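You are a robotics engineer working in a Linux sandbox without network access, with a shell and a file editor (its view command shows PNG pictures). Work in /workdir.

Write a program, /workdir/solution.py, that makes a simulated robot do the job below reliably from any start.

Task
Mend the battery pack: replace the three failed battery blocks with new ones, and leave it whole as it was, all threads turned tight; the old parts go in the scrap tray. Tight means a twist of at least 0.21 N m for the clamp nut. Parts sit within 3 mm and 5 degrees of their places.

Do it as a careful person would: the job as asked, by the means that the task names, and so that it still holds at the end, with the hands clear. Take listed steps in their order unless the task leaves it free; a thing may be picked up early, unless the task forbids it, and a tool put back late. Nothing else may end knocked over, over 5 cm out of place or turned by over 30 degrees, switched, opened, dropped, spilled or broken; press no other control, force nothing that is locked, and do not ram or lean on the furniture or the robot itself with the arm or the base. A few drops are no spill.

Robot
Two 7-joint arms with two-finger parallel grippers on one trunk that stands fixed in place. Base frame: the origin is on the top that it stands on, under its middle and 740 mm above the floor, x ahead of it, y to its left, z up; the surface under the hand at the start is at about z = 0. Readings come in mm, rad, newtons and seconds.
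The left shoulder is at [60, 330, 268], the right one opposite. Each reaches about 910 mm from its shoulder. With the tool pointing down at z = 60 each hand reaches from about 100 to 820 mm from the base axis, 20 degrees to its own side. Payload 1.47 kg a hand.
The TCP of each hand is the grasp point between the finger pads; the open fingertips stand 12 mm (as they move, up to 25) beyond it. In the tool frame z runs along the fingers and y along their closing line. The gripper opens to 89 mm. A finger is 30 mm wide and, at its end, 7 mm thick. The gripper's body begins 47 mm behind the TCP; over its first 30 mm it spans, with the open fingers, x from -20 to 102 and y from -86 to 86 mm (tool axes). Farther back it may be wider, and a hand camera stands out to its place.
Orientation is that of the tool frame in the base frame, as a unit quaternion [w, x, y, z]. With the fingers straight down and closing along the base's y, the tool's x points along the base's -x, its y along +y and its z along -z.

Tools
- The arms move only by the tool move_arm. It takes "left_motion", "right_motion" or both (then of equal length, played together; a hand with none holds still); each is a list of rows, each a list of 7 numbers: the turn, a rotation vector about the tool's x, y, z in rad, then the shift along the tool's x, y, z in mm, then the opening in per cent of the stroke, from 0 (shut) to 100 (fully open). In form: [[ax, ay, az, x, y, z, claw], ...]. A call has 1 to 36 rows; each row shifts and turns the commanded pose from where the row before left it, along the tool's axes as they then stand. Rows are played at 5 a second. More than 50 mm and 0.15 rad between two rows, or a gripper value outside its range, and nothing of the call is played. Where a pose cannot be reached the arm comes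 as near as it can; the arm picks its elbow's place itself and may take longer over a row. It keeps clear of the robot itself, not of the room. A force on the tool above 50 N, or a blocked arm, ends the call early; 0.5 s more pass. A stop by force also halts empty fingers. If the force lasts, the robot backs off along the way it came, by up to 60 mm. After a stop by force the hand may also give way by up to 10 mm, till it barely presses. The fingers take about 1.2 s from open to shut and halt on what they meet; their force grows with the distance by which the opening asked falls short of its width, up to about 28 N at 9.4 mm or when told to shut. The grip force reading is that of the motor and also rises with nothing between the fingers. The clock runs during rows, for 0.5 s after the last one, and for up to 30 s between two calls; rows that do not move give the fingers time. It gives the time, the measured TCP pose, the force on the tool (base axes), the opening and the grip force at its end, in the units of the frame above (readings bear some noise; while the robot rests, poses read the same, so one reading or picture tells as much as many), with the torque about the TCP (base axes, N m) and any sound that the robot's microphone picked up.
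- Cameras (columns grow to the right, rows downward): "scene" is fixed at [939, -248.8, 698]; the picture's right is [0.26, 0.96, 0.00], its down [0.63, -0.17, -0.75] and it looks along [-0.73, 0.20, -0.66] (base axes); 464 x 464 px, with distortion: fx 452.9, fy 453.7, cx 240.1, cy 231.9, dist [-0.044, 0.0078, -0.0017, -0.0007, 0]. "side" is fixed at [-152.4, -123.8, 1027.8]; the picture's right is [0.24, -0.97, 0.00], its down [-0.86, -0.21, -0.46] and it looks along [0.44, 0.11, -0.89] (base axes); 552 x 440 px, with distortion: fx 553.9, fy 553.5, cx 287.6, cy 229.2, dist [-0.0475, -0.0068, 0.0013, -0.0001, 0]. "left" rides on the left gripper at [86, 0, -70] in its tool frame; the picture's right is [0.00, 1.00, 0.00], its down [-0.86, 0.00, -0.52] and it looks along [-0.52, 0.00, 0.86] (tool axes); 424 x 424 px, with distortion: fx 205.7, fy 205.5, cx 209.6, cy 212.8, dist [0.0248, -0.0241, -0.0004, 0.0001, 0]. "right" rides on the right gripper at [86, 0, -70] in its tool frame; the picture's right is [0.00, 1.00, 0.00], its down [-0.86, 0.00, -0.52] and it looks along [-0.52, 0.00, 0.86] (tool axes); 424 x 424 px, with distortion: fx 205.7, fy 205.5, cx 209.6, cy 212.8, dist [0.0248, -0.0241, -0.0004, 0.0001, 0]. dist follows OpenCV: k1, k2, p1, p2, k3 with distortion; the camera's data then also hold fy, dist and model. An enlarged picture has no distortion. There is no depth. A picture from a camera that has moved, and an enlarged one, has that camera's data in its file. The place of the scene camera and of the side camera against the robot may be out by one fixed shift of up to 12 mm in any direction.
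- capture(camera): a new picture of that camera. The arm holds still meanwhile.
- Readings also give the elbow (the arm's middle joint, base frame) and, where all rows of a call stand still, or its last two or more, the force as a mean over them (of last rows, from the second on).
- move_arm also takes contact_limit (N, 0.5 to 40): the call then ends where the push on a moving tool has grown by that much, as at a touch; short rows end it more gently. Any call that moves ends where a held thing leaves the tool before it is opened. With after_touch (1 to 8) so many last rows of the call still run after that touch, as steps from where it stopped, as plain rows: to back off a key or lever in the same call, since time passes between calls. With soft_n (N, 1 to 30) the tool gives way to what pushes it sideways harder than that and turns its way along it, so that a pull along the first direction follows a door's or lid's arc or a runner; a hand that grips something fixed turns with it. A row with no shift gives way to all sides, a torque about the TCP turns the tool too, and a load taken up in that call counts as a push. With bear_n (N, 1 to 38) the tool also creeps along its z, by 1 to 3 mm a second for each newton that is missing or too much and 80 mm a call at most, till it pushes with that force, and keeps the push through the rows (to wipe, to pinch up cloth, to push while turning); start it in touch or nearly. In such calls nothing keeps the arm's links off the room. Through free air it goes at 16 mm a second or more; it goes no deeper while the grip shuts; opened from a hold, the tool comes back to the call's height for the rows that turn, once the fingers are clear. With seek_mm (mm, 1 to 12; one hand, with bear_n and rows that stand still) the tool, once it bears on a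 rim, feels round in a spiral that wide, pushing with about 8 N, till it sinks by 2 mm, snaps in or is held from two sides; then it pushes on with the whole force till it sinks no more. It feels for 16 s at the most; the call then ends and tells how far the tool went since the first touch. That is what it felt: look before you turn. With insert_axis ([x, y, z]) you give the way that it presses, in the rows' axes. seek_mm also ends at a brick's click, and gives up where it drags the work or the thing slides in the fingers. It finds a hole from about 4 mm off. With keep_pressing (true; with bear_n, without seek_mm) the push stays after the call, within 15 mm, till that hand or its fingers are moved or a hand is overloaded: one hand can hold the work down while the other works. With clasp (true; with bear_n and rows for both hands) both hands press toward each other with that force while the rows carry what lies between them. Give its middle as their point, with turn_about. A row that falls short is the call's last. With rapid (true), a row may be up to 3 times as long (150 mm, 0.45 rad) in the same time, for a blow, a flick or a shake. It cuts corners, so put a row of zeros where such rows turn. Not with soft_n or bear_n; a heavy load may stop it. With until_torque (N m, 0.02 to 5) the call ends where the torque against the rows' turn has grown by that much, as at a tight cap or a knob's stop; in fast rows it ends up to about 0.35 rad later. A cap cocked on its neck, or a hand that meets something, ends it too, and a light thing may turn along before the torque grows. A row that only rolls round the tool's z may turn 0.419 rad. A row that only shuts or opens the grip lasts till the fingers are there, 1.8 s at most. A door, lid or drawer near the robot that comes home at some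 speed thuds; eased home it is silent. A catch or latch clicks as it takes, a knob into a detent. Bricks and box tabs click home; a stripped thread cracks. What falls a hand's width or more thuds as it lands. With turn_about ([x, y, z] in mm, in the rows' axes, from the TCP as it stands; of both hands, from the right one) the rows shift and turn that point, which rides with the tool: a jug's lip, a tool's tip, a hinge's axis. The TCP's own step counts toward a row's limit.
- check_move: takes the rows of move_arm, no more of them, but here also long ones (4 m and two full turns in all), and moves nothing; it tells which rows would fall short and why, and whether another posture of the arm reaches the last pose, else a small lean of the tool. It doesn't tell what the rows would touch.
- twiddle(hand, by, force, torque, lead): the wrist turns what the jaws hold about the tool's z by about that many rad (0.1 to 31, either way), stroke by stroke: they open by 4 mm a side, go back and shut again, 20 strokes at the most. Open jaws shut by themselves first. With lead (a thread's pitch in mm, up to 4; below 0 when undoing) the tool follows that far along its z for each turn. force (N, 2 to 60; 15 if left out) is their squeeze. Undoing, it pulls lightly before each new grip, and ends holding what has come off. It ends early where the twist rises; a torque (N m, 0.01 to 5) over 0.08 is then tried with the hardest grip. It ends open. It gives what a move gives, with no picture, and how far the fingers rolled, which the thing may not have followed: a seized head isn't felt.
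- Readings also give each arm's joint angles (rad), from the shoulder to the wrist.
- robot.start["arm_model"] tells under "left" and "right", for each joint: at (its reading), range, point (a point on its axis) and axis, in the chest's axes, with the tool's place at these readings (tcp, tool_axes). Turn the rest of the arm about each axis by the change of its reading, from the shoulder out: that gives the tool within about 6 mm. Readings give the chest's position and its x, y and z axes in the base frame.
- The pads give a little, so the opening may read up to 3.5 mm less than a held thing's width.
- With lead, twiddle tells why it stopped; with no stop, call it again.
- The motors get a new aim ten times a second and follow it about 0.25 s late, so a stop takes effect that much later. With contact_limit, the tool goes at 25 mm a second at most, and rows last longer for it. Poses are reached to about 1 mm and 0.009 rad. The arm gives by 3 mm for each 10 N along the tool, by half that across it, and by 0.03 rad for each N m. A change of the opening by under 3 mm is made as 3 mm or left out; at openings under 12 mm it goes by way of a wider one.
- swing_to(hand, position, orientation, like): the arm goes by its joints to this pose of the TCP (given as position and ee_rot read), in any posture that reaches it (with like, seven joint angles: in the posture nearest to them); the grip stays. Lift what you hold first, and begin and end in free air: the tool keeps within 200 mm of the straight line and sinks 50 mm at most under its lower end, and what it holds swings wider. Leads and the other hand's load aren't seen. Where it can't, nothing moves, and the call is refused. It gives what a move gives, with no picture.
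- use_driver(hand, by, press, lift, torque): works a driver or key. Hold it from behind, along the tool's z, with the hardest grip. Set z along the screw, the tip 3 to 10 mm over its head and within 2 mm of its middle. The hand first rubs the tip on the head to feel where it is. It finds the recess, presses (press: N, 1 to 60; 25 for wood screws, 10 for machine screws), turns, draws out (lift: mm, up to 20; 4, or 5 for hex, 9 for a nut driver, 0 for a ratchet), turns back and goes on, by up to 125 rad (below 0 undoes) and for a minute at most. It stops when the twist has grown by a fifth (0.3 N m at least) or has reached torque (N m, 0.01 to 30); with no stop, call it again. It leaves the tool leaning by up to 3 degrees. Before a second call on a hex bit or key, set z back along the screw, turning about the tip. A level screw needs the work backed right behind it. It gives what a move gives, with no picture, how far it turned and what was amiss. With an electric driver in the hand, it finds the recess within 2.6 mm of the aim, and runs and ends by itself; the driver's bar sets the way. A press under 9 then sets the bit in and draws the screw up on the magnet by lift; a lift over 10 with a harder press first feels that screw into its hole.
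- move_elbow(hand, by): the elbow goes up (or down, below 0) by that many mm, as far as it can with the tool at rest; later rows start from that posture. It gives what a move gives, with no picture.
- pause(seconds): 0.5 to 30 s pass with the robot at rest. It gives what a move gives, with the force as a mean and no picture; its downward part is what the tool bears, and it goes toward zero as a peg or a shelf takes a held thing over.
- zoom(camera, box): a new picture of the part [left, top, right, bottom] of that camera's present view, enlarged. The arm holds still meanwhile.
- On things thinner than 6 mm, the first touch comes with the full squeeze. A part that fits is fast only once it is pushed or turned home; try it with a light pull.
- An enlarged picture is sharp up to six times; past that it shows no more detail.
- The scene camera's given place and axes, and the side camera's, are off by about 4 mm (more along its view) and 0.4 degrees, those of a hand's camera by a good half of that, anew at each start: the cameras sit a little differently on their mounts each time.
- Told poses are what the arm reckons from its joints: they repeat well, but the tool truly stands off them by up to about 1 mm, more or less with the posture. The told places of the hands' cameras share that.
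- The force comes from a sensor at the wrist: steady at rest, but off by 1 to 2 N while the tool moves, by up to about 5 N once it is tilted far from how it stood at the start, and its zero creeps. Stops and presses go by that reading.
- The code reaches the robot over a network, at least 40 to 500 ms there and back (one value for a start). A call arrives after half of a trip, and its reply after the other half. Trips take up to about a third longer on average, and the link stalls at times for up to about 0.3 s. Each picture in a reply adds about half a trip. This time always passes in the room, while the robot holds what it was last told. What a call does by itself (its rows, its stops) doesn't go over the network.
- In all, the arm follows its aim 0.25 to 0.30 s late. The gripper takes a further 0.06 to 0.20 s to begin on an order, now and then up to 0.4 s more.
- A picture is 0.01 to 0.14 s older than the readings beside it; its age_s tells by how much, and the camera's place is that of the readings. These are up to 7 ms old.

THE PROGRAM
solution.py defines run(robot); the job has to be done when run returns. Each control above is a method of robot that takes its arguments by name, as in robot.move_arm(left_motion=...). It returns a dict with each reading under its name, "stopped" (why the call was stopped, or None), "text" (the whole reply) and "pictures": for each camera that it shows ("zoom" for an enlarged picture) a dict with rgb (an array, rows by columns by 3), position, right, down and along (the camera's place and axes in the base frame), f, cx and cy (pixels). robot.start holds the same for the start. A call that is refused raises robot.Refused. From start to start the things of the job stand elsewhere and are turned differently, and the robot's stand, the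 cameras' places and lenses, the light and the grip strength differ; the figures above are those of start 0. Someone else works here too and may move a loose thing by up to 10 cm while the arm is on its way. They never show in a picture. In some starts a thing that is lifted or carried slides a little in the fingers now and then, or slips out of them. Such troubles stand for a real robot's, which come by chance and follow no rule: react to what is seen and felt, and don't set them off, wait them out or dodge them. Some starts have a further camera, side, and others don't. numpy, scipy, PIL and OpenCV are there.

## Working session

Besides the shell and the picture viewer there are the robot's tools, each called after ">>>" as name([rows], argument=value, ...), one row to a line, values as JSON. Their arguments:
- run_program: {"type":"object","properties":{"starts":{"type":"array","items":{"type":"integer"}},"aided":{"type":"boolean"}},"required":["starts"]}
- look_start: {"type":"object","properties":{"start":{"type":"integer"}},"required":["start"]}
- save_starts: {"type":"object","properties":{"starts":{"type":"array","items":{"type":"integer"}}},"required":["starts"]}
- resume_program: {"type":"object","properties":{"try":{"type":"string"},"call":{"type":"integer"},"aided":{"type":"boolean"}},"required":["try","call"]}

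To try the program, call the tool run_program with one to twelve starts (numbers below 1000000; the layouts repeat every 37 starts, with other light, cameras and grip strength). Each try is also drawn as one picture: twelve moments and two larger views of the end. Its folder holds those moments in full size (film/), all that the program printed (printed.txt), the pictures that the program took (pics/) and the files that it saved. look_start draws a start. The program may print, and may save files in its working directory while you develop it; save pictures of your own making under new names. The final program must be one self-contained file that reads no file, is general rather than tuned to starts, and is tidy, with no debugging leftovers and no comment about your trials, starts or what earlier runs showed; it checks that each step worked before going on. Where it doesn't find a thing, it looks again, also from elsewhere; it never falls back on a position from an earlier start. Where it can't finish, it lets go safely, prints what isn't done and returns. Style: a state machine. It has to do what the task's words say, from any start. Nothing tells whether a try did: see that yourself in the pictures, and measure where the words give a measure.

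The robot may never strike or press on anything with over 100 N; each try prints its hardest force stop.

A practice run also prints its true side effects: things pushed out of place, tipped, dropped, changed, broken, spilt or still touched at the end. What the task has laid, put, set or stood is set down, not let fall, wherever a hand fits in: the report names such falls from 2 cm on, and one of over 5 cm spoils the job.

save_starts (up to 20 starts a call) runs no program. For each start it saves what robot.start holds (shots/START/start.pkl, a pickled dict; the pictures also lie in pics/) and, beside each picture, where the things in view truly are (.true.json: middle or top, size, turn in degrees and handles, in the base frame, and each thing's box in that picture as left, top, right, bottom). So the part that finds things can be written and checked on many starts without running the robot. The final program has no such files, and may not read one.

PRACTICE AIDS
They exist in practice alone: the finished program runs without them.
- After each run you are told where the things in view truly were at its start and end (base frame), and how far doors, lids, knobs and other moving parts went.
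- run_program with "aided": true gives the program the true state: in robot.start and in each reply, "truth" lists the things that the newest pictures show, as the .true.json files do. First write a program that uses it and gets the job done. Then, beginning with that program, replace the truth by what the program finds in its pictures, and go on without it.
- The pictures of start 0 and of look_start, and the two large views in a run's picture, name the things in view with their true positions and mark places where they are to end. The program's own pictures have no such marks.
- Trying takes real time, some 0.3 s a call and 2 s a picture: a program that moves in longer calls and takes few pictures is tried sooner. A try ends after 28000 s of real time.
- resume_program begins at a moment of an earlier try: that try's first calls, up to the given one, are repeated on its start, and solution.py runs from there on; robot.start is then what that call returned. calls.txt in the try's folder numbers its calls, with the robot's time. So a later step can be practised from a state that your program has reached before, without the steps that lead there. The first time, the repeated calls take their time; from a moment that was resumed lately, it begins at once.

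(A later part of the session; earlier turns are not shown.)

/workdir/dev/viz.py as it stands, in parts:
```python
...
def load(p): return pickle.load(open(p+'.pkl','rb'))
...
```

```bash
cd /workdir && sed -n 40,135p runs/034_start12/log.txt | cut -c1-330
```

```text
   FIT close_in/sight v11 CLAMP_BAR q0.93 d[ 0.68  0.55  0.   -0.    0.   -0.02] err[-0.84 -0.01  0.  ] dyaw0.1 tilt0  
222 422.2 r travel/fly n2  p[172.3, -1.1, 106.8] y-89.4 j-29 F[ 1.   0.5 -0.2] T0.0 w32.4
223 423.1 r advance/fly n1  p[173.3, -0.5, 106.6] y-89.8 j-28 F[0.6 0.4 0. ] T0.0 w32.4
224 425.3 r close_in/advance n5 [4] p[172.8, -0.4, 67.1] y-89.8 j-24 F[ 0.7  0.1 -0.6] T-0.01 w32.4
   FIT close_in/sight v12 CLAMP_BAR q0.96 d[ 0.    0.49 -0.08  0.   -0.   -0.09] err[-0.78 -0.69 -0.08] dyaw0.0 tilt0  
226 427.4 r close_in/advance n4 [4] p[172.4, -0.4, 35.4] y-89.8 j-17 F[0.7 0.2 0. ] T0.0 w32.4
   FIT close_in/sight v13 CLAMP_BAR q0.91 d[ 0.    0.14 -0.09  0.   -0.   -0.04] err[-0.43 -0.68 -0.09] dyaw0.1 tilt0  
228 429.1 r squeeze/set_fingers n1  p[172.3, -0.5, 35.4] y-89.8 j-17 F[0.7 0.3 0.4] T0.02 w12.0
229 431.4 r rise/fly n8  p[172.3, -0.7, 131.2] y-89.8 j-30 F[ 0.6  0.1 -1.5] T-0.01 w12.0
231 439.1 r travel/fly n26  p[564.5, -309.9, 117.5] y90.1 j28 F[ 0.4  0.6 -1.1] T-0.09 w12.0
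   BRING_OVER [ 594.95 -310.      7.73  -90.  ] tilt 56
232 440.5 r experiment/fly n3  p[565.3, -309.1, 72.5] y90.3 j29 F[ 0.5  0.3 -1. ] T-0.06 w12.0
233 442.1 r experiment/set_fingers n1  p[565.5, -309.9, 72.8] y89.9 j29 F[ 0.5  0.2 -0.1] T-0.01 w70.5
234 443.3 r run/experiment n3  p[565.5, -309.9, 72.8] y89.9 j29 F[0.5 0.2 0.2] T-0.04 w70.5
235 445.7 r rise/fly n9  p[480.8, -310.4, 129.3] y89.8 j32 F[ 0.6  0.3 -0.3] T-0.06 w70.5
DROPPED clamp bar 45
=== search clamp bar call 235 t 446
236 447.3 r POSTURE move_elbow can_go/route p[480.9, -309.7, 129.4] j[ 132.  -18. -123.  170.   17.  -60.   73.] e[172.0, -387.9, 538.1]
237 451.6 r rest/fly n16  p[330.0, -500.0, 379.7] y54.9 j-54 F[ 0.9  0.2 -0.2] T-0.01 w88.8
238 452.8 r POSTURE move_elbow route/rest p[330.0, -499.7, 379.6] j[ 61. -12. -81.  93. 168. -89. -74.] e[80.9, -399.9, 557.0]
239 check right hand would fall short: row 5, 6, 7, 8 (row 5: joint 5, 6 at its end (1 is at the shoulder); short by 24.0 mm and 0.0 rad; another posture of the arm reaches the last pose)
240 453.9 r POSTURE move_elbow can_go/route p[330.0, -499.6, 379.6] j[ 62. -12. -80.  93. 168. -89. -74.] e[81.2, -400.7, 556.0]
241 check right hand would fall short: row 9, 10, 11, 12, 13 (row 9: joint 5, 6 at its end (1 is at the shoulder); short by 27.0 mm and 0.122 rad; another posture of the arm reaches the last pose)
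242 455.0 r POSTURE move_elbow can_go/route p[330.0, -499.5, 379.6] j[ 62. -12. -80.  93. 168. -89. -74.] e[81.2, -400.7, 556.0]
243 check right hand would fall short: row 15, 17, 18, 19, 20, 21, 22, 23, 24 (row 15: joint 5, 6 at its end (1 is at the shoulder); short by 8.0 mm and 0.07 rad; another posture of the arm reaches the last pos
244 456.1 r POSTURE move_elbow can_go/route p[330.0, -499.5, 379.6] j[ 62. -12. -80.  93. 168. -89. -74.] e[81.2, -400.7, 556.0]
245 check right hand would fall short: row 9, 10, 11, 12, 13, 14, 15, 16, 17, 18, 19 (row 9: joint 6, 7 at its end (1 is at the shoulder); short by 9.0 mm and 0.14 rad; another posture of the arm reaches the la
246 464.8 l travel/fly n36  p[279.1, 238.2, 379.2] y55.3 j-65 F[-0.2  0.2  0.3] T0.0 w88.5
247 466.8 l travel/fly n7  p[239.7, 200.1, 379.6] y-0.1 j-101 F[-0.5 -0.1  0.4] T0.0 w88.5
249 467.9 r POSTURE move_elbow travel/route p[330.0, -499.6, 379.6] j[ 62. -12. -80.  93. 168. -89. -74.] e[81.2, -400.7, 556.0]
250 473.0 r travel/fly n36  p[319.0, -338.4, 378.7] y-146.4 j-175 F[0.7 0.4 0. ] T-0.01 w88.8 right hand out of reach, approached as far as the arm can: row 22 (row 22: joint 6, 7 at its end (1 is at the shoulder); short by 6.0 mm and 0.105 rad)
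!!! TROUBLE search the right arm did not get there
=== recover  call 250 t 473
251 473.8 r recover/set_fingers n1  p[319.0, -338.6, 378.8] y-146.6 j-175 F[0.7 0.3 0. ] T-0.01 w88.8
252 475.2 r rest/fly n6  p[323.9, -409.8, 377.9] y-161.6 j-176 F[ 1.   0.6 -0.5] T-0.01 w88.8 right hand out of reach, approached as far as the arm can: row 4 (row 4: joint 6, 7 at its end (1 is at the shoulder); short by 23.0 mm and 0.07 rad)
!!! TROUBLE recover the right arm did not get there
=== recover  call 252 t 475
253 476.1 r recover/set_fingers n1  p[323.9, -409.4, 377.9] y-161.5 j-176 F[ 0.9  0.4 -0.3] T-0.01 w88.8
254 477.1 r rest/fly n4  p[324.8, -428.5, 378.5] y-165.7 j-175 F[ 0.6 -0.2 -0.1] T-0.02 w88.8 right hand out of reach, approached as far as the arm can: row 2 (row 2: joint 6, 7 at its end (1 is at the shoulder); short by 11.0 mm and 0.035 rad)
!!! TROUBLE recover the right arm did not get there
=== recover  call 254 t 477
255 477.9 r recover/set_fingers n1  p[324.8, -428.1, 378.4] y-165.6 j-175 F[ 0.7  0.1 -0.1] T-0.02 w88.8
256 479.0 r rest/fly n3  p[326.4, -451.1, 377.7] y-170.1 j-175 F[ 0.8 -0.1 -0.2] T-0.01 w88.8 right hand out of reach, approached as far as the arm can: row 2 (row 2: joint 6, 7 at its end (1 is at the shoulder); short by 13.0 mm and 0.035 rad)
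!!! TROUBLE recover the right arm did not get there
=== recover  call 256 t 479
257 479.8 r recover/set_fingers n1  p[326.4, -451.0, 377.6] y-170.1 j-175 F[ 0.8  0.1 -0.3] T-0.01 w88.8
258 480.9 r rest/fly n3  p[327.8, -462.1, 378.5] y-172.1 j-175 F[0.9 0.3 0. ] T-0.02 w88.8 right hand out of reach, approached as far as the arm can: row 2 (row 2: joint 6, 7 at its end (1 is at the shoulder); short by 14.0 mm and 0.035 rad)
!!! TROUBLE recover the right arm did not get there
=== recover  call 258 t 481
259 481.7 r recover/set_fingers n1  p[327.7, -462.1, 378.2] y-172.1 j-175 F[0.9 0.4 0. ] T-0.02 w88.8
260 482.7 r rest/fly n2  p[328.6, -470.4, 377.4] y-174.2 j-175 F[ 0.8  0.4 -0.4] T-0.01 w88.8 right hand out of reach, approached as far as the arm can: row 2 (row 2: joint 6, 7 at its end (1 is at the shoulder); short by 30.0 mm and 0.07 rad)
!!! TROUBLE recover the right arm did not get there
=== recover  call 260 t 483
261 483.5 r recover/set_fingers n1  p[328.6, -470.4, 377.5] y-174.2 j-175 F[ 0.7  0.4 -0.2] T-0.01 w88.8
262 484.6 r rest/fly n2  p[327.8, -471.4, 378.9] y-174.0 j-175 F[0.5 0.4 0. ] T-0.01 w88.8 right hand out of reach, approached as far as the arm can: row 2 (row 2: joint 6, 7 at its end (1 is at the shoulder); short by 29.0 mm and 0.07 rad)
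!!! TROUBLE recover the right arm did not get there
=== recover  call 262 t 485
263 485.4 r recover/set_fingers n1  p[327.9, -471.3, 378.9] y-174.0 j-175 F[ 0.5  0.3 -0.2] T-0.01 w88.8
264 486.4 r rest/fly n2  p[328.7, -479.4, 378.4] y-176.1 j-175 F[ 0.9  0.3 -0.4] T-0.02 w88.8 right hand out of reach, approached as far as the arm can: row 2 (row 2: joint 6, 7 at its end (1 is at the shoulder); short by 20.0 mm and 0.052 rad)
!!! TROUBLE recover the right arm did not get there
=== recover  call 264 t 486
265 487.3 r recover/set_fingers n1  p[328.7, -479.3, 378.3] y-176.0 j-175 F[ 0.9  0.3 -0.3] T-0.02 w88.8
266 488.3 r rest/fly n2  p[328.8, -480.6, 378.6] y-176.6 j-175 F[ 0.6  0.3 -0.4] T-0.02 w88.8 right hand out of reach, approached as far as the arm can: row 2 (row 2: joint 6, 7 at its end (1 is at the shoulder); short by 19.0 mm and 0.052 rad)
!!! TROUBLE recover the right arm did not get there
=== recover  call 266 t 488
267 489.1 r recover/set_fingers n1  p[328.8, -480.6, 378.6] y-176.6 j-175 F[ 0.7  0.3 -0.2] T-0.02 w88.8
268 490.2 r rest/fly n2  p[328.4, -482.9, 378.9] y-177.1 j-175 F[ 0.6  0.  -0.4] T-0.01 w88.8 right hand out of reach, approached as far as the arm can: row 2 (row 2: joint 6, 7 at its end (1 is at the shoulder); short by 18.0 mm and 0.052 rad)
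!!! TROUBLE recover the right arm did not get there
=== recover  call 268 t 490
269 491.0 r recover/set_fingers n1  p[328.4, -482.8, 378.9] y-177.0 j-175 F[ 0.6  0.1 -0.4] T-0.01 w88.8
270 492.0 r rest/fly n2  p[329.4, -485.3, 379.4] y-177.6 j-175 F[ 0.8  0.3 -0.4] T-0.01 w88.8 right hand out of reach, approached as far as the arm can: row 2 (row 2: joint 6, 7 at its end (1 is at the shoulder); short by 15.0 mm and 0.035 rad)
!!! TROUBLE recover the right arm did not get there
=== recover  call 270 t 492
271 492.9 r recover/set_fingers n1  p[329.3, -485.4, 379.2] y-177.6 j-175 F[ 0.6  0.3 -0.3] T-0.01 w88.8
272 493.9 r rest/fly n2  p[329.6, -491.8, 378.0] y-178.6 j-175 F[ 0.6  0.5 -0.3] T-0.02 w88.8 right hand out of reach, approached as far as the arm can: row 2 (row 2: joint 6, 7 at its end (1 is at the shoulder); short by 9.0 mm and 0.017 rad)
!!! TROUBLE recover the right arm did not get there
=== recover  call 272 t 494
273 494.7 r recover/set_fingers n1  p[329.6, -491.7, 378.0] y-178.6 j-175 F[ 0.5  0.5 -0.1] T-0.02 w88.8
274 495.8 r rest/fly n2  p[329.6, -491.8, 377.9] y-179.1 j-174 F[ 0.5  0.7 -0.2] T-0.02 w88.8 right hand out of reach, approached as far as the arm can: row 2 (row 2: joint 6, 7 at its end (1 is at the shoulder); short by 8.0 mm and 0.017 rad)
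!!! TROUBLE recover the right arm did not get there
=== recover  call 274 t 496
275 496.6 r recover/set_fingers n1  p[329.6, -491.7, 377.9] y-179.1 j-175 F[ 0.5  0.7 -0.2] T-0.02 w88.8
276 497.8 r rest/fly n2  p[329.7, -492.9, 379.4] y-179.1 j-176 F[ 0.7  0.1 -0.2] T-0.02 w88.8 right hand out of reach, approached as far as the arm can: row 2 (row 2: joint 6, 7 at its end (1 is at the shoulder); short by 8.0 mm and 0.017 rad)
!!! TROUBLE recover the right arm did not get there
=== recover  call 276 t 498
277 498.6 r recover/set_fingers n1  p[329.8, -492.8, 379.5] y-179.1 j-176 F[ 0.8  0.2 -0.3] T-0.02 w88.8
278 499.6 r rest/fly n2  p[329.6, -494.7, 378.2] y-179.9 j-175 F[ 1.3  0.5 -0.2] T-0.02 w88.8 right hand out of reach, approached as far as the arm can: row 2 (row 2: joint 6, 7 at its end (1 is at the shoulder); short by 4.0 mm and 0.017 rad)
!!! TROUBLE recover the right arm did not get there
=== recover  call 278 t 500
279 500.5 r recover/set_fingers n1  p[329.5, -494.7, 378.2] y-179.8 j-175 F[ 1.   0.5 -0.1] T-0.02 w88.8
280 501.5 r rest/fly n2  p[330.0, -496.1, 379.2] y179.5 j-175 F[ 0.7  0.2 -0.2] T-0.02 w88.8 right hand out of reach, approached as far as the arm can: row 2 (row 2: joint 6, 7 at its end (1 is at the shoulder); short by 5.0 mm and 0.017 rad)
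!!! TROUBLE recover the right arm did not get there
=== recover  call 280 t 502
281 502.3 r recover/set_fingers n1  p[329.9, -496.1, 379.1] y179.5 j-175 F[ 0.8  0.2 -0.1] T-0.02 w88.8
282 503.4 r rest/fly n2  p[329.9, -497.6, 379.2] y179.1 j-175 F[ 0.7  0.4 -0.4] T-0.02 w88.8
283 504.3 r POSTURE move_elbow recover/rest p[329.9, -497.5, 379.2] j[  73.  -32.  -69.   96.  150.  -95. -175.] e[65.9, -477.9, 525.8]
```

```bash
cd /workdir && grep -n "^77[0-9] \|^78[0-3] \|^81[5-9] \|^82[0-5] \|^42[0-5] \|^61[4-9] " runs/034_start12/log.txt | cut -c1-220; grep -n "BRING" runs/034_start12/log.txt
```

```text
284:420 659.3 r squeeze/set_fingers n1  p[554.0, -310.1, 33.5] y89.8 j81 F[0.5 0.5 0.3] T-0.18 w24.0
285:421 663.8 r pick/feel n12 [18] p[554.1, -310.6, 129.2] y89.8 j91 F[ 0.5  0.5 -1.3] T-0.04 w24.0
287:423 667.9 r travel/fly n15  p[449.9, -434.8, 124.9] y-179.8 j37 F[ 0.6  0.4 -0.7] T-0.08 w24.0
289:424 672.5 r set_down/advance n12 [4] p[450.6, -434.7, 35.1] y-180.0 j49 F[0.4 0.7 0.3] T-0.03 w24.0 stopped in row 12 (right hand): touch
290:425 675.9 r set_down/topple n13  p[449.5, -418.4, 64.9] y-180.0 j46 F[ 0.2  0.2 -0.6] T-0.05 w27.3
450:614 934.5 r squeeze/set_fingers n1  p[449.6, -444.4, 33.9] y-179.7 j19 F[ 0.5 -0.   0.2] T-0.05 w24.0
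451:615 938.8 r pick/feel n12 [18] p[449.9, -444.3, 124.6] y-179.7 j2 F[ 0.5  0.3 -1.3] T-0.05 w24.0
453:617 943.1 r travel/fly n15  p[568.8, -314.7, 125.9] y89.9 j42 F[ 0.5 -0.6 -1.5] T0.01 w24.0
455:618 947.9 r set_down/advance n13 [4] p[569.5, -314.9, 35.5] y90.2 j50 F[0.3 0.2 0.3] T-0.12 w24.0 stopped in row 13 (right hand): touch
456:619 951.1 r set_down/topple n13  p[553.2, -315.2, 65.3] y89.9 j52 F[0.3 0.  0.1] T-0.04 w27.3
588:772 1167.1 l travel/fly n19  p[427.5, 387.5, 97.4] y-166.4 j6 F[-0.9  0.   0.1] T0.02 w44.4
590:774 1169.3 l close_in/advance n5 [4] p[428.1, 386.9, 63.9] y-166.3 j5 F[-0.2  0.1  0.4] T0.01 w44.4
592:776 1171.5 l close_in/advance n4 [4] p[428.5, 387.2, 31.6] y-166.3 j3 F[-0.5  0.1  0.3] T0.02 w44.4
594:778 1173.1 l squeeze/set_fingers n1  p[428.6, 387.2, 31.8] y-166.2 j3 F[-0.3  0.1  0.6] T0.04 w24.0
595:779 1177.6 l pick/feel n12 [18] p[428.3, 387.2, 128.1] y-166.2 j7 F[-0.3  0.  -0.9] T0.01 w24.0
597:781 1183.7 l travel/fly n23  p[374.6, 444.4, 121.7] y0.2 j123 F[ 0.   0.9 -1.2] T0.04 w24.0
599:782 1188.3 l set_down/advance n12 [4] p[375.5, 444.3, 32.5] y0.1 j113 F[-0.2  0.8  0.3] T0.05 w24.0 stopped in row 12 (left hand): touch
600:783 1191.5 l set_down/topple n13  p[374.9, 460.5, 62.6] y0.1 j115 F[0.3 0.5 0.1] T0.02 w27.3
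626:815 1233.2 l close_in/advance n5 [4] p[375.0, 421.2, 64.4] y-179.7 j-13 F[-0.4  0.2  0.2] T0.02 w43.5
628:817 1235.3 l close_in/advance n4 [4] p[375.7, 421.6, 32.1] y-179.7 j-15 F[-0.3  0.1  0.5] T0.02 w43.5
630:819 1236.9 l squeeze/set_fingers n1  p[375.7, 421.7, 32.2] y-179.7 j-15 F[-0.3  0.2  0.6] T0.03 w24.0
631:820 1241.5 l pick/feel n12 [18] p[374.9, 421.6, 128.1] y-179.5 j-12 F[-0.3 -0.1 -0.8] T0.01 w24.0
633:822 1244.1 l travel/fly n6  p[371.7, 445.2, 122.1] y-180.0 j-57 F[ 0.2  1.  -0.9] T0.03 w24.0
635:823 1245.0 l advance/fly n1  p[371.4, 444.7, 122.3] y-180.0 j-57 F[ 0.2  0.9 -1.1] T0.03 w24.0
636:824 1249.6 l set_down/advance n13 [4] p[371.0, 445.0, 32.7] y-180.0 j-71 F[-0.3  1.   0.2] T0.12 w24.0 stopped in row 13 (left hand): touch
637:825 1252.8 l set_down/topple n13  p[371.1, 460.2, 62.2] y179.9 j-68 F[0.2 0.5 0.1] T0.03 w27.3
50:   BRING_OVER [ 594.95 -310.      7.73  -90.  ] tilt 56
288:   BRING_OVER [ 450.   -440.54    7.26   -0.  ] tilt 52
322:   BRING_OVER [ 500.   -509.95    7.73  180.  ] tilt 56
357:   BRING_OVER [ 500.   -509.95    7.73  180.  ] tilt 56
421:   BRING_OVER [ 450.   -461.64   11.4  -180.  ] tilt 104
454:   BRING_OVER [ 575.54 -315.      7.26  -90.  ] tilt 52
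488:   BRING_OVER [ 422.57  385.39    5.97 -165.  ] tilt 56
523:   BRING_OVER [ 427.57  380.39    5.97 -165.  ] tilt 56
560:   BRING_OVER [ 432.57  370.39    5.97 -165.  ] tilt 56
598:   BRING_OVER [375.   439.46   5.58 180.  ] tilt 52
634:   BRING_OVER [370.   439.46   5.58  -0.  ] tilt 52
```

```bash
cd /workdir && cat dev/post.py; python dev/post.py 025_start5 | cut -c1-170; python - <<'EOF'
import pickle,glob,numpy as np
np.set_printoptions(precision=2,suppress=True,linewidth=200)
s=pickle.load(open(sorted(glob.glob('shots/*/start.pkl'))[0],'rb'))
print([k for k in s])
for side in ('left','right'):
    for k,v in s['arm_model'][side].items(): print(side,k,np.array(v).round(3).tolist())
print([k for k in s['arm_model']], s['chest position'], s['chest axes'])
EOF
grep POSTURE runs/034_start12/log.txt | awk '{$1=$1};1' | cut -c1-170 | tail -32
```

```text
import sys,glob,re,pickle,numpy as np
np.set_printoptions(precision=0,suppress=True,linewidth=200)
class Any:
    def __init__(s,*a,**k): pass
    def __new__(c,*a,**k): return object.__new__(c)
class U(pickle.Unpickler):
    def persistent_load(s,k): return type(k,(Any,),{}) if k in('Job','Arm','Part','Bench','View','Grip') else k
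    def find_class(s,m,n):
        try: return super().find_class(m,n)
        except Exception: return Any
for r in sys.argv[1:]:
    print(r)
    fs=sorted(glob.glob(f'runs/{r}/state_*.pkl'),key=lambda f:int(re.findall(r'(\d+)\.pkl',f)[0]))
    for f in fs[:45]:
        j=U(open(f,'rb')).load(); rd=max((a.readings for a in j.arms),key=lambda r:r['clock'])
        print(f.split('_')[-1][:-4].rjust(4),*[f"{s[0]} p{np.array(rd[s+'_position'])} j{np.degrees(rd[s+'_joint angles'])} e{np.array(rd[s+'_elbow'])} |" for s in('left','right')])
025_start5
   0 l p[395. 241. 288.] j[  80.  -44.  -48.  130.  -32.   84. -135.] e[ 68. 513. 502.] | r p[384. -73. 294.] j[  43.  -13.   -4.  119.   -1.   73. -141.] e[  53. -341.  
   4 l p[240. 200. 380.] j[  78.  -54.  -20.  129.  -17.  102. -118.] e[ 33. 537. 480.] | r p[ 241. -200.  380.] j[  41.  -48.   -3.  130.   -2.   98. -141.] e[ -75. -452
  23 l p[316. -57. 140.] j[ 49.   6.   8. 126.  -1.  49. 131.] e[108. 265. 555.] | r p[ 330. -499.  379.] j[   7.  -35.  -26.  119.  -14.   92. -103.] e[ -64. -369.  536.
  42 l p[330. 500. 380.] j[ 16. -37. -31. 119. -18.  94. 141.] e[-69. 395. 528.] | r p[311. -59. 139.] j[ 50. -12.  -3. 145.  -1.  47. 131.] e[  57. -338.  566.] |
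  44 l p[330. 500. 380.] j[ 16. -37. -31. 119. -18.  94. 141.] e[-69. 395. 528.] | r p[315.  40. 260.] j[ 52.  -5.   4. 117.   0.  68. 130.] e[  74. -306.  564.] |
  86 l p[330. 500. 380.] j[ 16. -37. -31. 119. -18.  94. 141.] e[-69. 394. 528.] | r p[ 314. -100.  153.] j[  85.  -25.  -42.  148.  -21.   52. -129.] e[  86. -420.  551.
  92 l p[330. 500. 380.] j[ 16. -37. -31. 119. -18.  94. 141.] e[-69. 394. 528.] | r p[ 510. -359.  110.] j[  61.   15.  -66.  130.   19.   45. -153.] e[ 149. -268.  545.
 139 l p[316. 180. 146.] j[ 39. -29.  -9. 158.  -5.  51. 115.] e[ -9. 397. 550.] | r p[ 330. -500.  380.] j[ 32. -45. -39. 118. -27.  99. -89.] e[ -73. -453.  504.] |
 146 l p[524. 236. 103.] j[ 31.  11. -20. 126.   6.  43.  97.] e[160. 291. 546.] | r p[ 330. -500.  380.] j[ 32. -45. -39. 118. -27.  99. -89.] e[ -73. -453.  504.] |
 156 l p[330. 500. 379.] j[ 11. -36. -29. 119. -16.  93. 120.] e[-68. 380. 532.] | r p[316.  40. 143.] j[ 50.   3.   5. 129.  -1.  48. -34.] e[  98. -276.  558.] |
 162 l p[330. 500. 379.] j[ 11. -36. -28. 119. -16.  93. 120.] e[-68. 380. 532.] | r p[195.  55. 106.] j[ 55.  -1.  16. 140.   0.  41. -19.] e[  75. -284.  562.] |
 172 l p[354.  39. 134.] j[ 34.  -3.  10. 137.   1.  46. 134.] e[ 84. 302. 563.] | r p[ 331. -499.  380.] j[ 12. -36. -29. 119. -17.  93.  -1.] e[ -66. -382.  533.] |
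 179 l p[455. 100. 106.] j[ 30.   8.   1. 129.   0.  43. 120.] e[139. 285. 551.] | r p[ 331. -499.  380.] j[ 12. -36. -29. 119. -17.  93.  -1.] e[ -66. -382.  533.] |
 187 l p[277.  40. 134.] j[ 38. -13.  15. 147.   4.  45. 140.] e[ 38. 329. 565.] | r p[ 331. -499.  380.] j[ 12. -36. -29. 119. -16.  93.  -1.] e[ -66. -382.  533.] |
 193 l p[371. 410. 106.] j[ 20. -21. -36. 156. -18.  42.  44.] e[ 10. 382. 557.] | r p[ 331. -499.  380.] j[ 12. -36. -29. 119. -16.  93.  -1.] e[ -66. -382.  533.] |
 208 l p[330. 500. 380.] j[ 14. -36. -30. 119. -17.  94.  50.] e[-68. 388. 531.] | r p[ 386. -258.  108.] j[ -1. -15.  14. 154.   6.  41.  98.] e[  32. -317.  564.] |
 221 l p[330. 500. 380.] j[ 14. -36. -30. 119. -17.  94.  50.] e[-68. 388. 531.] | r p[ 241. -221.  108.] j[ 22. -49.  12. 176.  11.  53.  23.] e[-119. -391.  498.] |
 234 l p[330. 500. 380.] j[ 13. -36. -30. 119. -17.  94.  50.] e[-68. 387. 531.] | r p[ 352. -360.  109.] j[ -0. -24.  -6. 162.  -4.  42.  -3.] e[ -12. -335.  557.] |
 249 l p[315. -65. 122.] j[ 53.   8.   4. 126.  -1.  46.  58.] e[114. 253. 550.] | r p[ 331. -501.  379.] j[-11. -31. -14. 119.  -7.  91.   3.] e[ -46. -322.  546.] |
 271 l p[314.  61. 109.] j[  76.   -9.  -30.  147.   -7.   41. -129.] e[ 85. 336. 565.] | r p[ 331. -500.  379.] j[-11. -31. -14. 119.  -7.  91.   3.] e[ -46. -322.  546.
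 287 l p[330. 500. 379.] j[ 35. -46. -39. 118. -28. 100. -88.] e[-72. 462. 500.] | r p[316. 144. 120.] j[  34.   23.   30.  109.  -14.   52. -109.] e[ 173. -220.  521.] |
 308 l p[353.  40. 118.] j[ 54.  -1.  -9. 138.  -1.  43. -45.] e[ 93. 298. 562.] | r p[ 330. -499.  380.] j[ -10.  -31.  -16.  119.   -8.   91. -109.] e[ -50. -325.  545.
 327 l p[278.  39. 120.] j[ 25. -12.  28. 148.   9.  43. 136.] e[ 35. 314. 564.] | r p[ 330. -499.  380.] j[ -10.  -31.  -16.  119.   -8.   91. -109.] e[ -50. -326.  545.
 351 l p[329. 500. 380.] j[ -5. -32. -19. 119. -10.  91. 131.] e[-55. 337. 542.] | r p[315.  41. 134.] j[-12.   9.  68. 129. -11.  47. -27.] e[ 133. -295.  555.] |
 406 l p[329. 500. 380.] j[ -5. -32. -19. 119. -10.  91. 131.] e[-55. 336. 542.] | r p[ 315. -100.  143.] j[  3. -22.  39. 149.  18.  50.  19.] e[ -14. -301.  555.] |
 417 l p[526. 237. 122.] j[ 11.   9.   0. 125.  -0.  46. 132.] e[156. 311. 549.] | r p[ 332. -499.  379.] j[-28. -29.  -3. 119.  -1.  90.  35.] e[ -28. -287.  549.] |
 418 l p[526. 237. 122.] j[ 11.   9.   0. 125.  -0.  46. 132.] e[156. 311. 549.] | r p[ 332. -499.  379.] j[-28. -29.  -3. 119.  -1.  90.  35.] e[ -28. -287.  549.] |
 442 l p[468. 230. 210.] j[ 10.  -8.   4. 129.   1.  59. 132.] e[ 69. 325. 566.] | r p[ 332. -499.  379.] j[-28. -29.  -3. 119.  -1.  90.  35.] e[ -28. -287.  549.] |
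 451 l p[488. 202. 132.] j[ 15.   5. -13. 133.  48.  53.  57.] e[135. 321. 556.] | r p[ 332. -499.  379.] j[-28. -29.  -3. 119.  -1.  90.  35.] e[ -28. -287.  549.] |
 457 l p[464. 432. 110.] j[ 17.  25. -10. 114. -38.  82. 146.] e[227. 289. 511.] | r p[ 332. -499.  379.] j[-28. -29.  -3. 119.  -1.  90.  35.] e[ -28. -287.  549.] |
 481 l p[407. 480. 210.] j[ 14. -20. -34. 137. -13.  61. 144.] e[  8. 373. 558.] | r p[ 332. -499.  379.] j[-28. -29.  -3. 119.  -1.  90.  35.] e[ -28. -287.  549.] |
 490 l p[417. 457. 130.] j[ 37. -42. -78. 156.  -8.  26.  85.] e[-58. 485. 493.] | r p[ 332. -499.  379.] j[-28. -29.  -3. 119.  -1.  90.  35.] e[ -28. -287.  549.] |
 495 l p[463. 434. 108.] j[ 36.  28. -32. 116. -30.  76. 140.] e[220. 247. 505.] | r p[ 332. -499.  379.] j[-28. -29.  -3. 119.  -1.  90.  35.] e[ -28. -287.  549.] |
 519 l p[407. 479. 210.] j[ 30. -26. -48. 136. -21.  63. 151.] e[ -4. 412. 547.] | r p[ 332. -499.  379.] j[-28. -29.  -3. 119.  -1.  90.  35.] e[ -28. -287.  549.] |
 600 l p[315. 180. 140.] j[ 82. -42. -51. 156. -38.  60.  49.] e[ 76. 507. 507.] | r p[ 332. -499.  379.] j[-28. -29.  -3. 119.  -1.  90.  35.] e[ -28. -287.  549.] |
 677 l p[332. 500. 379.] j[ 53. -58. -43. 116. -38. 109.  63.] e[-48. 533. 457.] | r p[ 315. -100.  142.] j[ 18. -19.  24. 150.  10.  48. -66.] e[   7. -325.  561.] |
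['stopped', 'text', 'clock', 'left_position', 'left_ee_rot', 'left_ft_force', 'left_ft_torque', 'left_width', 'left_gripper_force', 'left_joint angles', 'left_elbow', 'right_position', 'right_ee_rot', 'right_ft_force', 'right_ft_torque', 'right_width', 'right_gripper_force', 'right_joint angles', 'right_elbow', 'chest position', 'chest axes', 'pictures', 'arm_model']
left at [1.062, -0.397, -0.388, 2.068, -0.142, 1.448, -2.427]
left range [[-3.054, 3.054], [-2.025, 2.059], [-3.054, 3.054], [-0.052, 3.159], [-3.054, 3.054], [-1.658, 3.107], [-3.054, 3.054]]
left point [[60.0, 330.0, 0.0], [60.0, 330.0, 0.0], [4.7, 429.0, 270.2], [43.9, 399.6, 289.0], [314.3, 178.0, 322.3], [314.3, 178.0, 322.3], [370.9, 127.6, 225.1]]
left axis [[0.0, 0.0, -1.0], [0.873, 0.488, 0.0], [0.189, -0.338, -0.922], [0.638, 0.756, -0.147], [-0.746, 0.654, 0.125], [0.658, 0.753, -0.006], [0.006, 0.004, 1.0]]
363 586.8 r POSTURE move_elbow can_go/route p[330.3, -497.3, 378.4] j[ 73. -32. -69. 96. 150. -95. -175.] e[66.0, -476.0, 527.0]
365 587.9 r POSTURE move_elbow can_go/route p[330.3, -497.3, 378.4] j[ 73. -32. -69. 96. 150. -95. -175.] e[66.0, -476.0, 527.0]
369 592.1 r POSTURE move_elbow travel/route p[330.3, -497.3, 378.4] j[ 73. -32. -69. 96. 150. -95. -175.] e[66.0, -476.0, 527.0]
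375 600.0 r POSTURE move_elbow finish/park p[329.1, -495.1, 379.1] j[ 73. -32. -68. 97. 150. -95. -175.] e[64.9, -476.1, 526.9]
377 602.0 r POSTURE move_elbow can_go/route p[329.4, -496.3, 379.2] j[ 73. -32. -69. 96. 150. -95. -175.] e[65.9, -476.0, 527.2]
379 603.0 r POSTURE move_elbow can_go/route p[329.5, -496.3, 379.3] j[ 73. -32. -69. 96. 150. -95. -175.] e[65.9, -476.0, 527.2]
381 604.1 r POSTURE move_elbow travel/route p[329.4, -496.3, 379.3] j[ 73. -32. -69. 96. 150. -95. -175.] e[65.9, -476.0, 527.2]
384 610.2 r POSTURE move_elbow can_go/route p[471.2, -308.9, 136.7] j[-43. -21. 53. 157. 171. 19. -64.] e[34.0, -249.0, 553.0]
386 611.3 r POSTURE move_elbow travel/route p[471.1, -308.9, 136.6] j[-35. -18. 43. 156. 175. 19. -72.] e[37.0, -270.1, 559.1]
389 617.0 r POSTURE move_elbow can_go/route p[584.9, -309.3, 300.2] j[-125. -17. 119. 94. 15. 79. 109.] e[160.0, -267.0, 540.9]
391 624.0 r POSTURE swing_to route/rest p[329.9, -499.0, 379.8] j[ -9. -31. -16. 119. -8. 91. 129.] e[-50.0, -327.1, 545.0]
430 684.9 r POSTURE move_elbow can_go/route p[450.5, -450.5, 299.5] j[ 21. -17. -33. 119. -9. 75. -142.] e[31.1, -371.1, 560.9]
486 757.3 r POSTURE move_elbow can_go/route p[530.3, -548.8, 209.7] j[ 1. 12. -28. 107. 6. 63. 26.] e[164.0, -352.1, 546.1]
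512 797.4 r POSTURE move_elbow can_go/route p[499.7, -499.7, 300.0] j[ 66. -13. -80. 106. -13. 76. -139.] e[84.0, -404.0, 555.0]
514 798.6 r POSTURE move_elbow travel/route p[499.8, -500.0, 299.4] j[ 54. -5. -72. 107. -5. 75. -146.] e[93.9, -368.0, 561.4]
536 825.7 r POSTURE move_elbow park/rest p[330.4, -499.7, 379.8] j[ 2. -34. -23. 119. -13. 92. -106.] e[-61.0, -356.0, 538.8]
546 837.5 l POSTURE move_elbow can_go/route p[328.4, 298.7, 299.6] j[ -3. -42. 7. 140. 5. 82. 25.] e[-97.2, 315.1, 520.0]
550 842.7 l POSTURE move_elbow can_go/route p[328.5, 299.0, 299.4] j[ -3. -42. 6. 140. 4. 82. 115.] e[-96.9, 316.9, 519.9]
560 854.1 l POSTURE move_elbow can_go/route p[308.2, 223.2, 209.8] j[ 31. -41. -7. 154. -5. 66. -55.] e[-67.0, 413.1, 523.8]
564 859.2 l POSTURE move_elbow use/park p[321.5, 263.5, 209.4] j[ 28. -41. -12. 154. -8. 67. -142.] e[-73.0, 410.9, 522.0]
566 864.0 l POSTURE move_elbow park/rest p[330.1, 500.4, 379.8] j[ -11. -31. -15. 119. -7. 91. -112.] e[-48.1, 322.9, 544.9]
567 865.0 r POSTURE move_elbow can_go/route p[330.3, -499.6, 379.7] j[ -9. -31. -16. 120. -8. 91. -111.] e[-50.1, -327.0, 543.8]
646 986.4 r POSTURE move_elbow park/rest p[329.7, -499.4, 379.5] j[-12. -31. -14. 120. -7. 91. 128.] e[-47.3, -318.8, 546.1]
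712 1085.2 l POSTURE move_elbow can_go/route p[425.3, 390.2, 300.1] j[-27. -22. 14. 126. 6. 75. 25.] e[10.0, 290.9, 559.0]
748 1135.0 l POSTURE move_elbow can_go/route p[429.1, 379.6, 300.1] j[-14. -21. 5. 126. 2. 75. 118.] e[8.1, 311.7, 561.0]
758 1147.9 l POSTURE move_elbow can_go/route p[429.0, 379.8, 299.8] j[ 15. -22. -19. 126. -7. 76. -143.] e[3.0, 363.1, 558.0]
794 1205.6 l POSTURE move_elbow can_go/route p[375.6, 429.6, 300.2] j[ 6. -31. -19. 132. -10. 78. -50.] e[-45.9, 358.9, 544.9]
798 1211.0 l POSTURE move_elbow can_go/route p[375.5, 429.6, 299.6] j[ 1. -30. -15. 132. -8. 77. -142.] e[-43.2, 346.2, 547.0]
811 1225.7 l POSTURE move_elbow can_go/route p[339.2, 456.8, 209.8] j[-36. -32. 10. 149. 6. 63. 115.] e[-25.9, 257.1, 544.1]
830 1261.4 l POSTURE move_elbow can_go/route p[370.7, 430.3, 299.7] j[ 12. -33. -24. 133. -13. 79. -137.] e[-53.1, 377.1, 539.9]
832 1262.6 l POSTURE move_elbow travel/route p[370.7, 430.4, 299.6] j[ 2. -31. -16. 133. -8. 78. -142.] e[-47.9, 348.0, 545.1]
841 1275.0 l POSTURE move_elbow can_go/route p[370.4, 430.2, 299.8] j[-25. -30. 6. 133. 3. 77. 117.] e[-29.9, 282.0, 547.9]Traceback (most recent call last):
  File "<stdin>", line 6, in <module>
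numpy._core._exceptions._UFuncOutputCastingError: Cannot cast ufunc 'multiply' output from dtype('float64') to dtype('bool') with casting rule 'same_kind'
```

```bash
cd /workdir && python - <<'EOF'
import pickle,glob,numpy as np
s=pickle.load(open(sorted(glob.glob('shots/*/start.pkl'))[0],'rb'))
for side in ('left','right'):
    for k,v in s['arm_model'][side].items(): print(side,k,v)
print([k for k in s['arm_model']], s['chest position'], s['chest axes'], s['right_position'], s['right_ee_rot'])
EOF
grep -n "lift_elbow\|flipped\|unflip\|\.span(\|self.rest()" src/*.py
```

```text
left at [1.06151, -0.39741, -0.38834, 2.06787, -0.14172, 1.44758, -2.4274]
left range [[-3.05433, 3.05433], [-2.02458, 2.05949], [-3.05433, 3.05433], [-0.05236, 3.15905], [-3.05433, 3.05433], [-1.65806, 3.10669], [-3.05433, 3.05433]]
left point [[60.0, 330.0, 0.0], [60.0, 330.0, 0.0], [4.7, 429.0, 270.2], [43.9, 399.6, 289.0], [314.3, 178.0, 322.3], [314.3, 178.0, 322.3], [370.9, 127.6, 225.1]]
left axis [[0.0, 0.0, -1.0], [0.8731, 0.4875, 0.0], [0.1887, -0.3379, -0.9221], [0.6379, 0.7561, -0.1466], [-0.7463, 0.6538, 0.1248], [0.6583, 0.7527, -0.0064], [0.0058, 0.0035, 1.0]]
left slides [False, False, False, False, False, False, False]
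left tcp [370.0, 127.1, 75.3]
left tool_axes [[-1.0, 0.0044, 0.0057], [0.0044, 1.0, -0.0035], [-0.0058, -0.0035, -1.0]]
right at [1.05872, -0.46688, -0.40247, 2.15199, -0.17925, 1.42838, -2.4185]
right range [[-3.05433, 3.05433], [-2.02458, 2.05949], [-3.05433, 3.05433], [-0.05236, 3.15905], [-3.05433, 3.05433], [-1.65806, 3.10669], [-3.05433, 3.05433]]
right point [[60.0, -330.0, 0.0], [60.0, -330.0, 0.0], [-4.6, -445.0, 261.7], [34.4, -417.4, 283.4], [306.3, -196.7, 309.5], [306.3, -196.7, 309.5], [363.2, -146.7, 212.4]]
right axis [[0.0, 0.0, 1.0], [-0.8717, 0.4901, 0.0], [-0.2206, -0.3923, 0.893], [-0.6306, 0.7558, 0.1763], [0.7431, 0.6535, -0.1441], [-0.6605, 0.7509, -0.0002], [-0.0015, -0.0016, -1.0]]
right slides [False, False, False, False, False, False, False]
right tcp [363.0, -146.9, 62.6]
right tool_axes [[-1.0, 0.0017, 0.0015], [0.0017, 1.0, -0.0016], [-0.0015, -0.0016, -1.0]]
['left', 'right'] [0.0, -0.1, 268.0] [[1.0, 0.0004, 0.0], [-0.0004, 1.0, 0.0], [0.0, 0.0, 1.0]] [363.0, -146.6, 330.5] [-0.001, 0.001, 1.0, -0.001]
src/d_arm.py:62:    def flipped(self):
src/d_arm.py:83:        return within_lean(T) and 20 < self.winding(T) < 335 and 130 < self.span(T) < 700
src/d_arm.py:200:    def lift_elbow(self):
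src/d_arm.py:205:    def unflip(self):
src/e_bench.py:111:                    cost = (rank(arm, grip) + grip.cost + 60 * failed + abs(arm.span(tool) - 420) / 30
src/f_hands.py:30:        if arm.flipped:
src/f_hands.py:31:            arm.unflip()
src/f_hands.py:32:        arm.lift_elbow()
src/f_hands.py:36:        self.arm.lift_elbow()
src/f_hands.py:37:        if self.arm.flipped:
src/f_hands.py:38:            self.rest()
src/f_hands.py:53:            arm.lift_elbow()
src/f_hands.py:54:            self.rest()
src/f_hands.py:64:        return min(self.arms, key=lambda arm: arm.span(T))
src/g_job.py:426:            self.rest()
```

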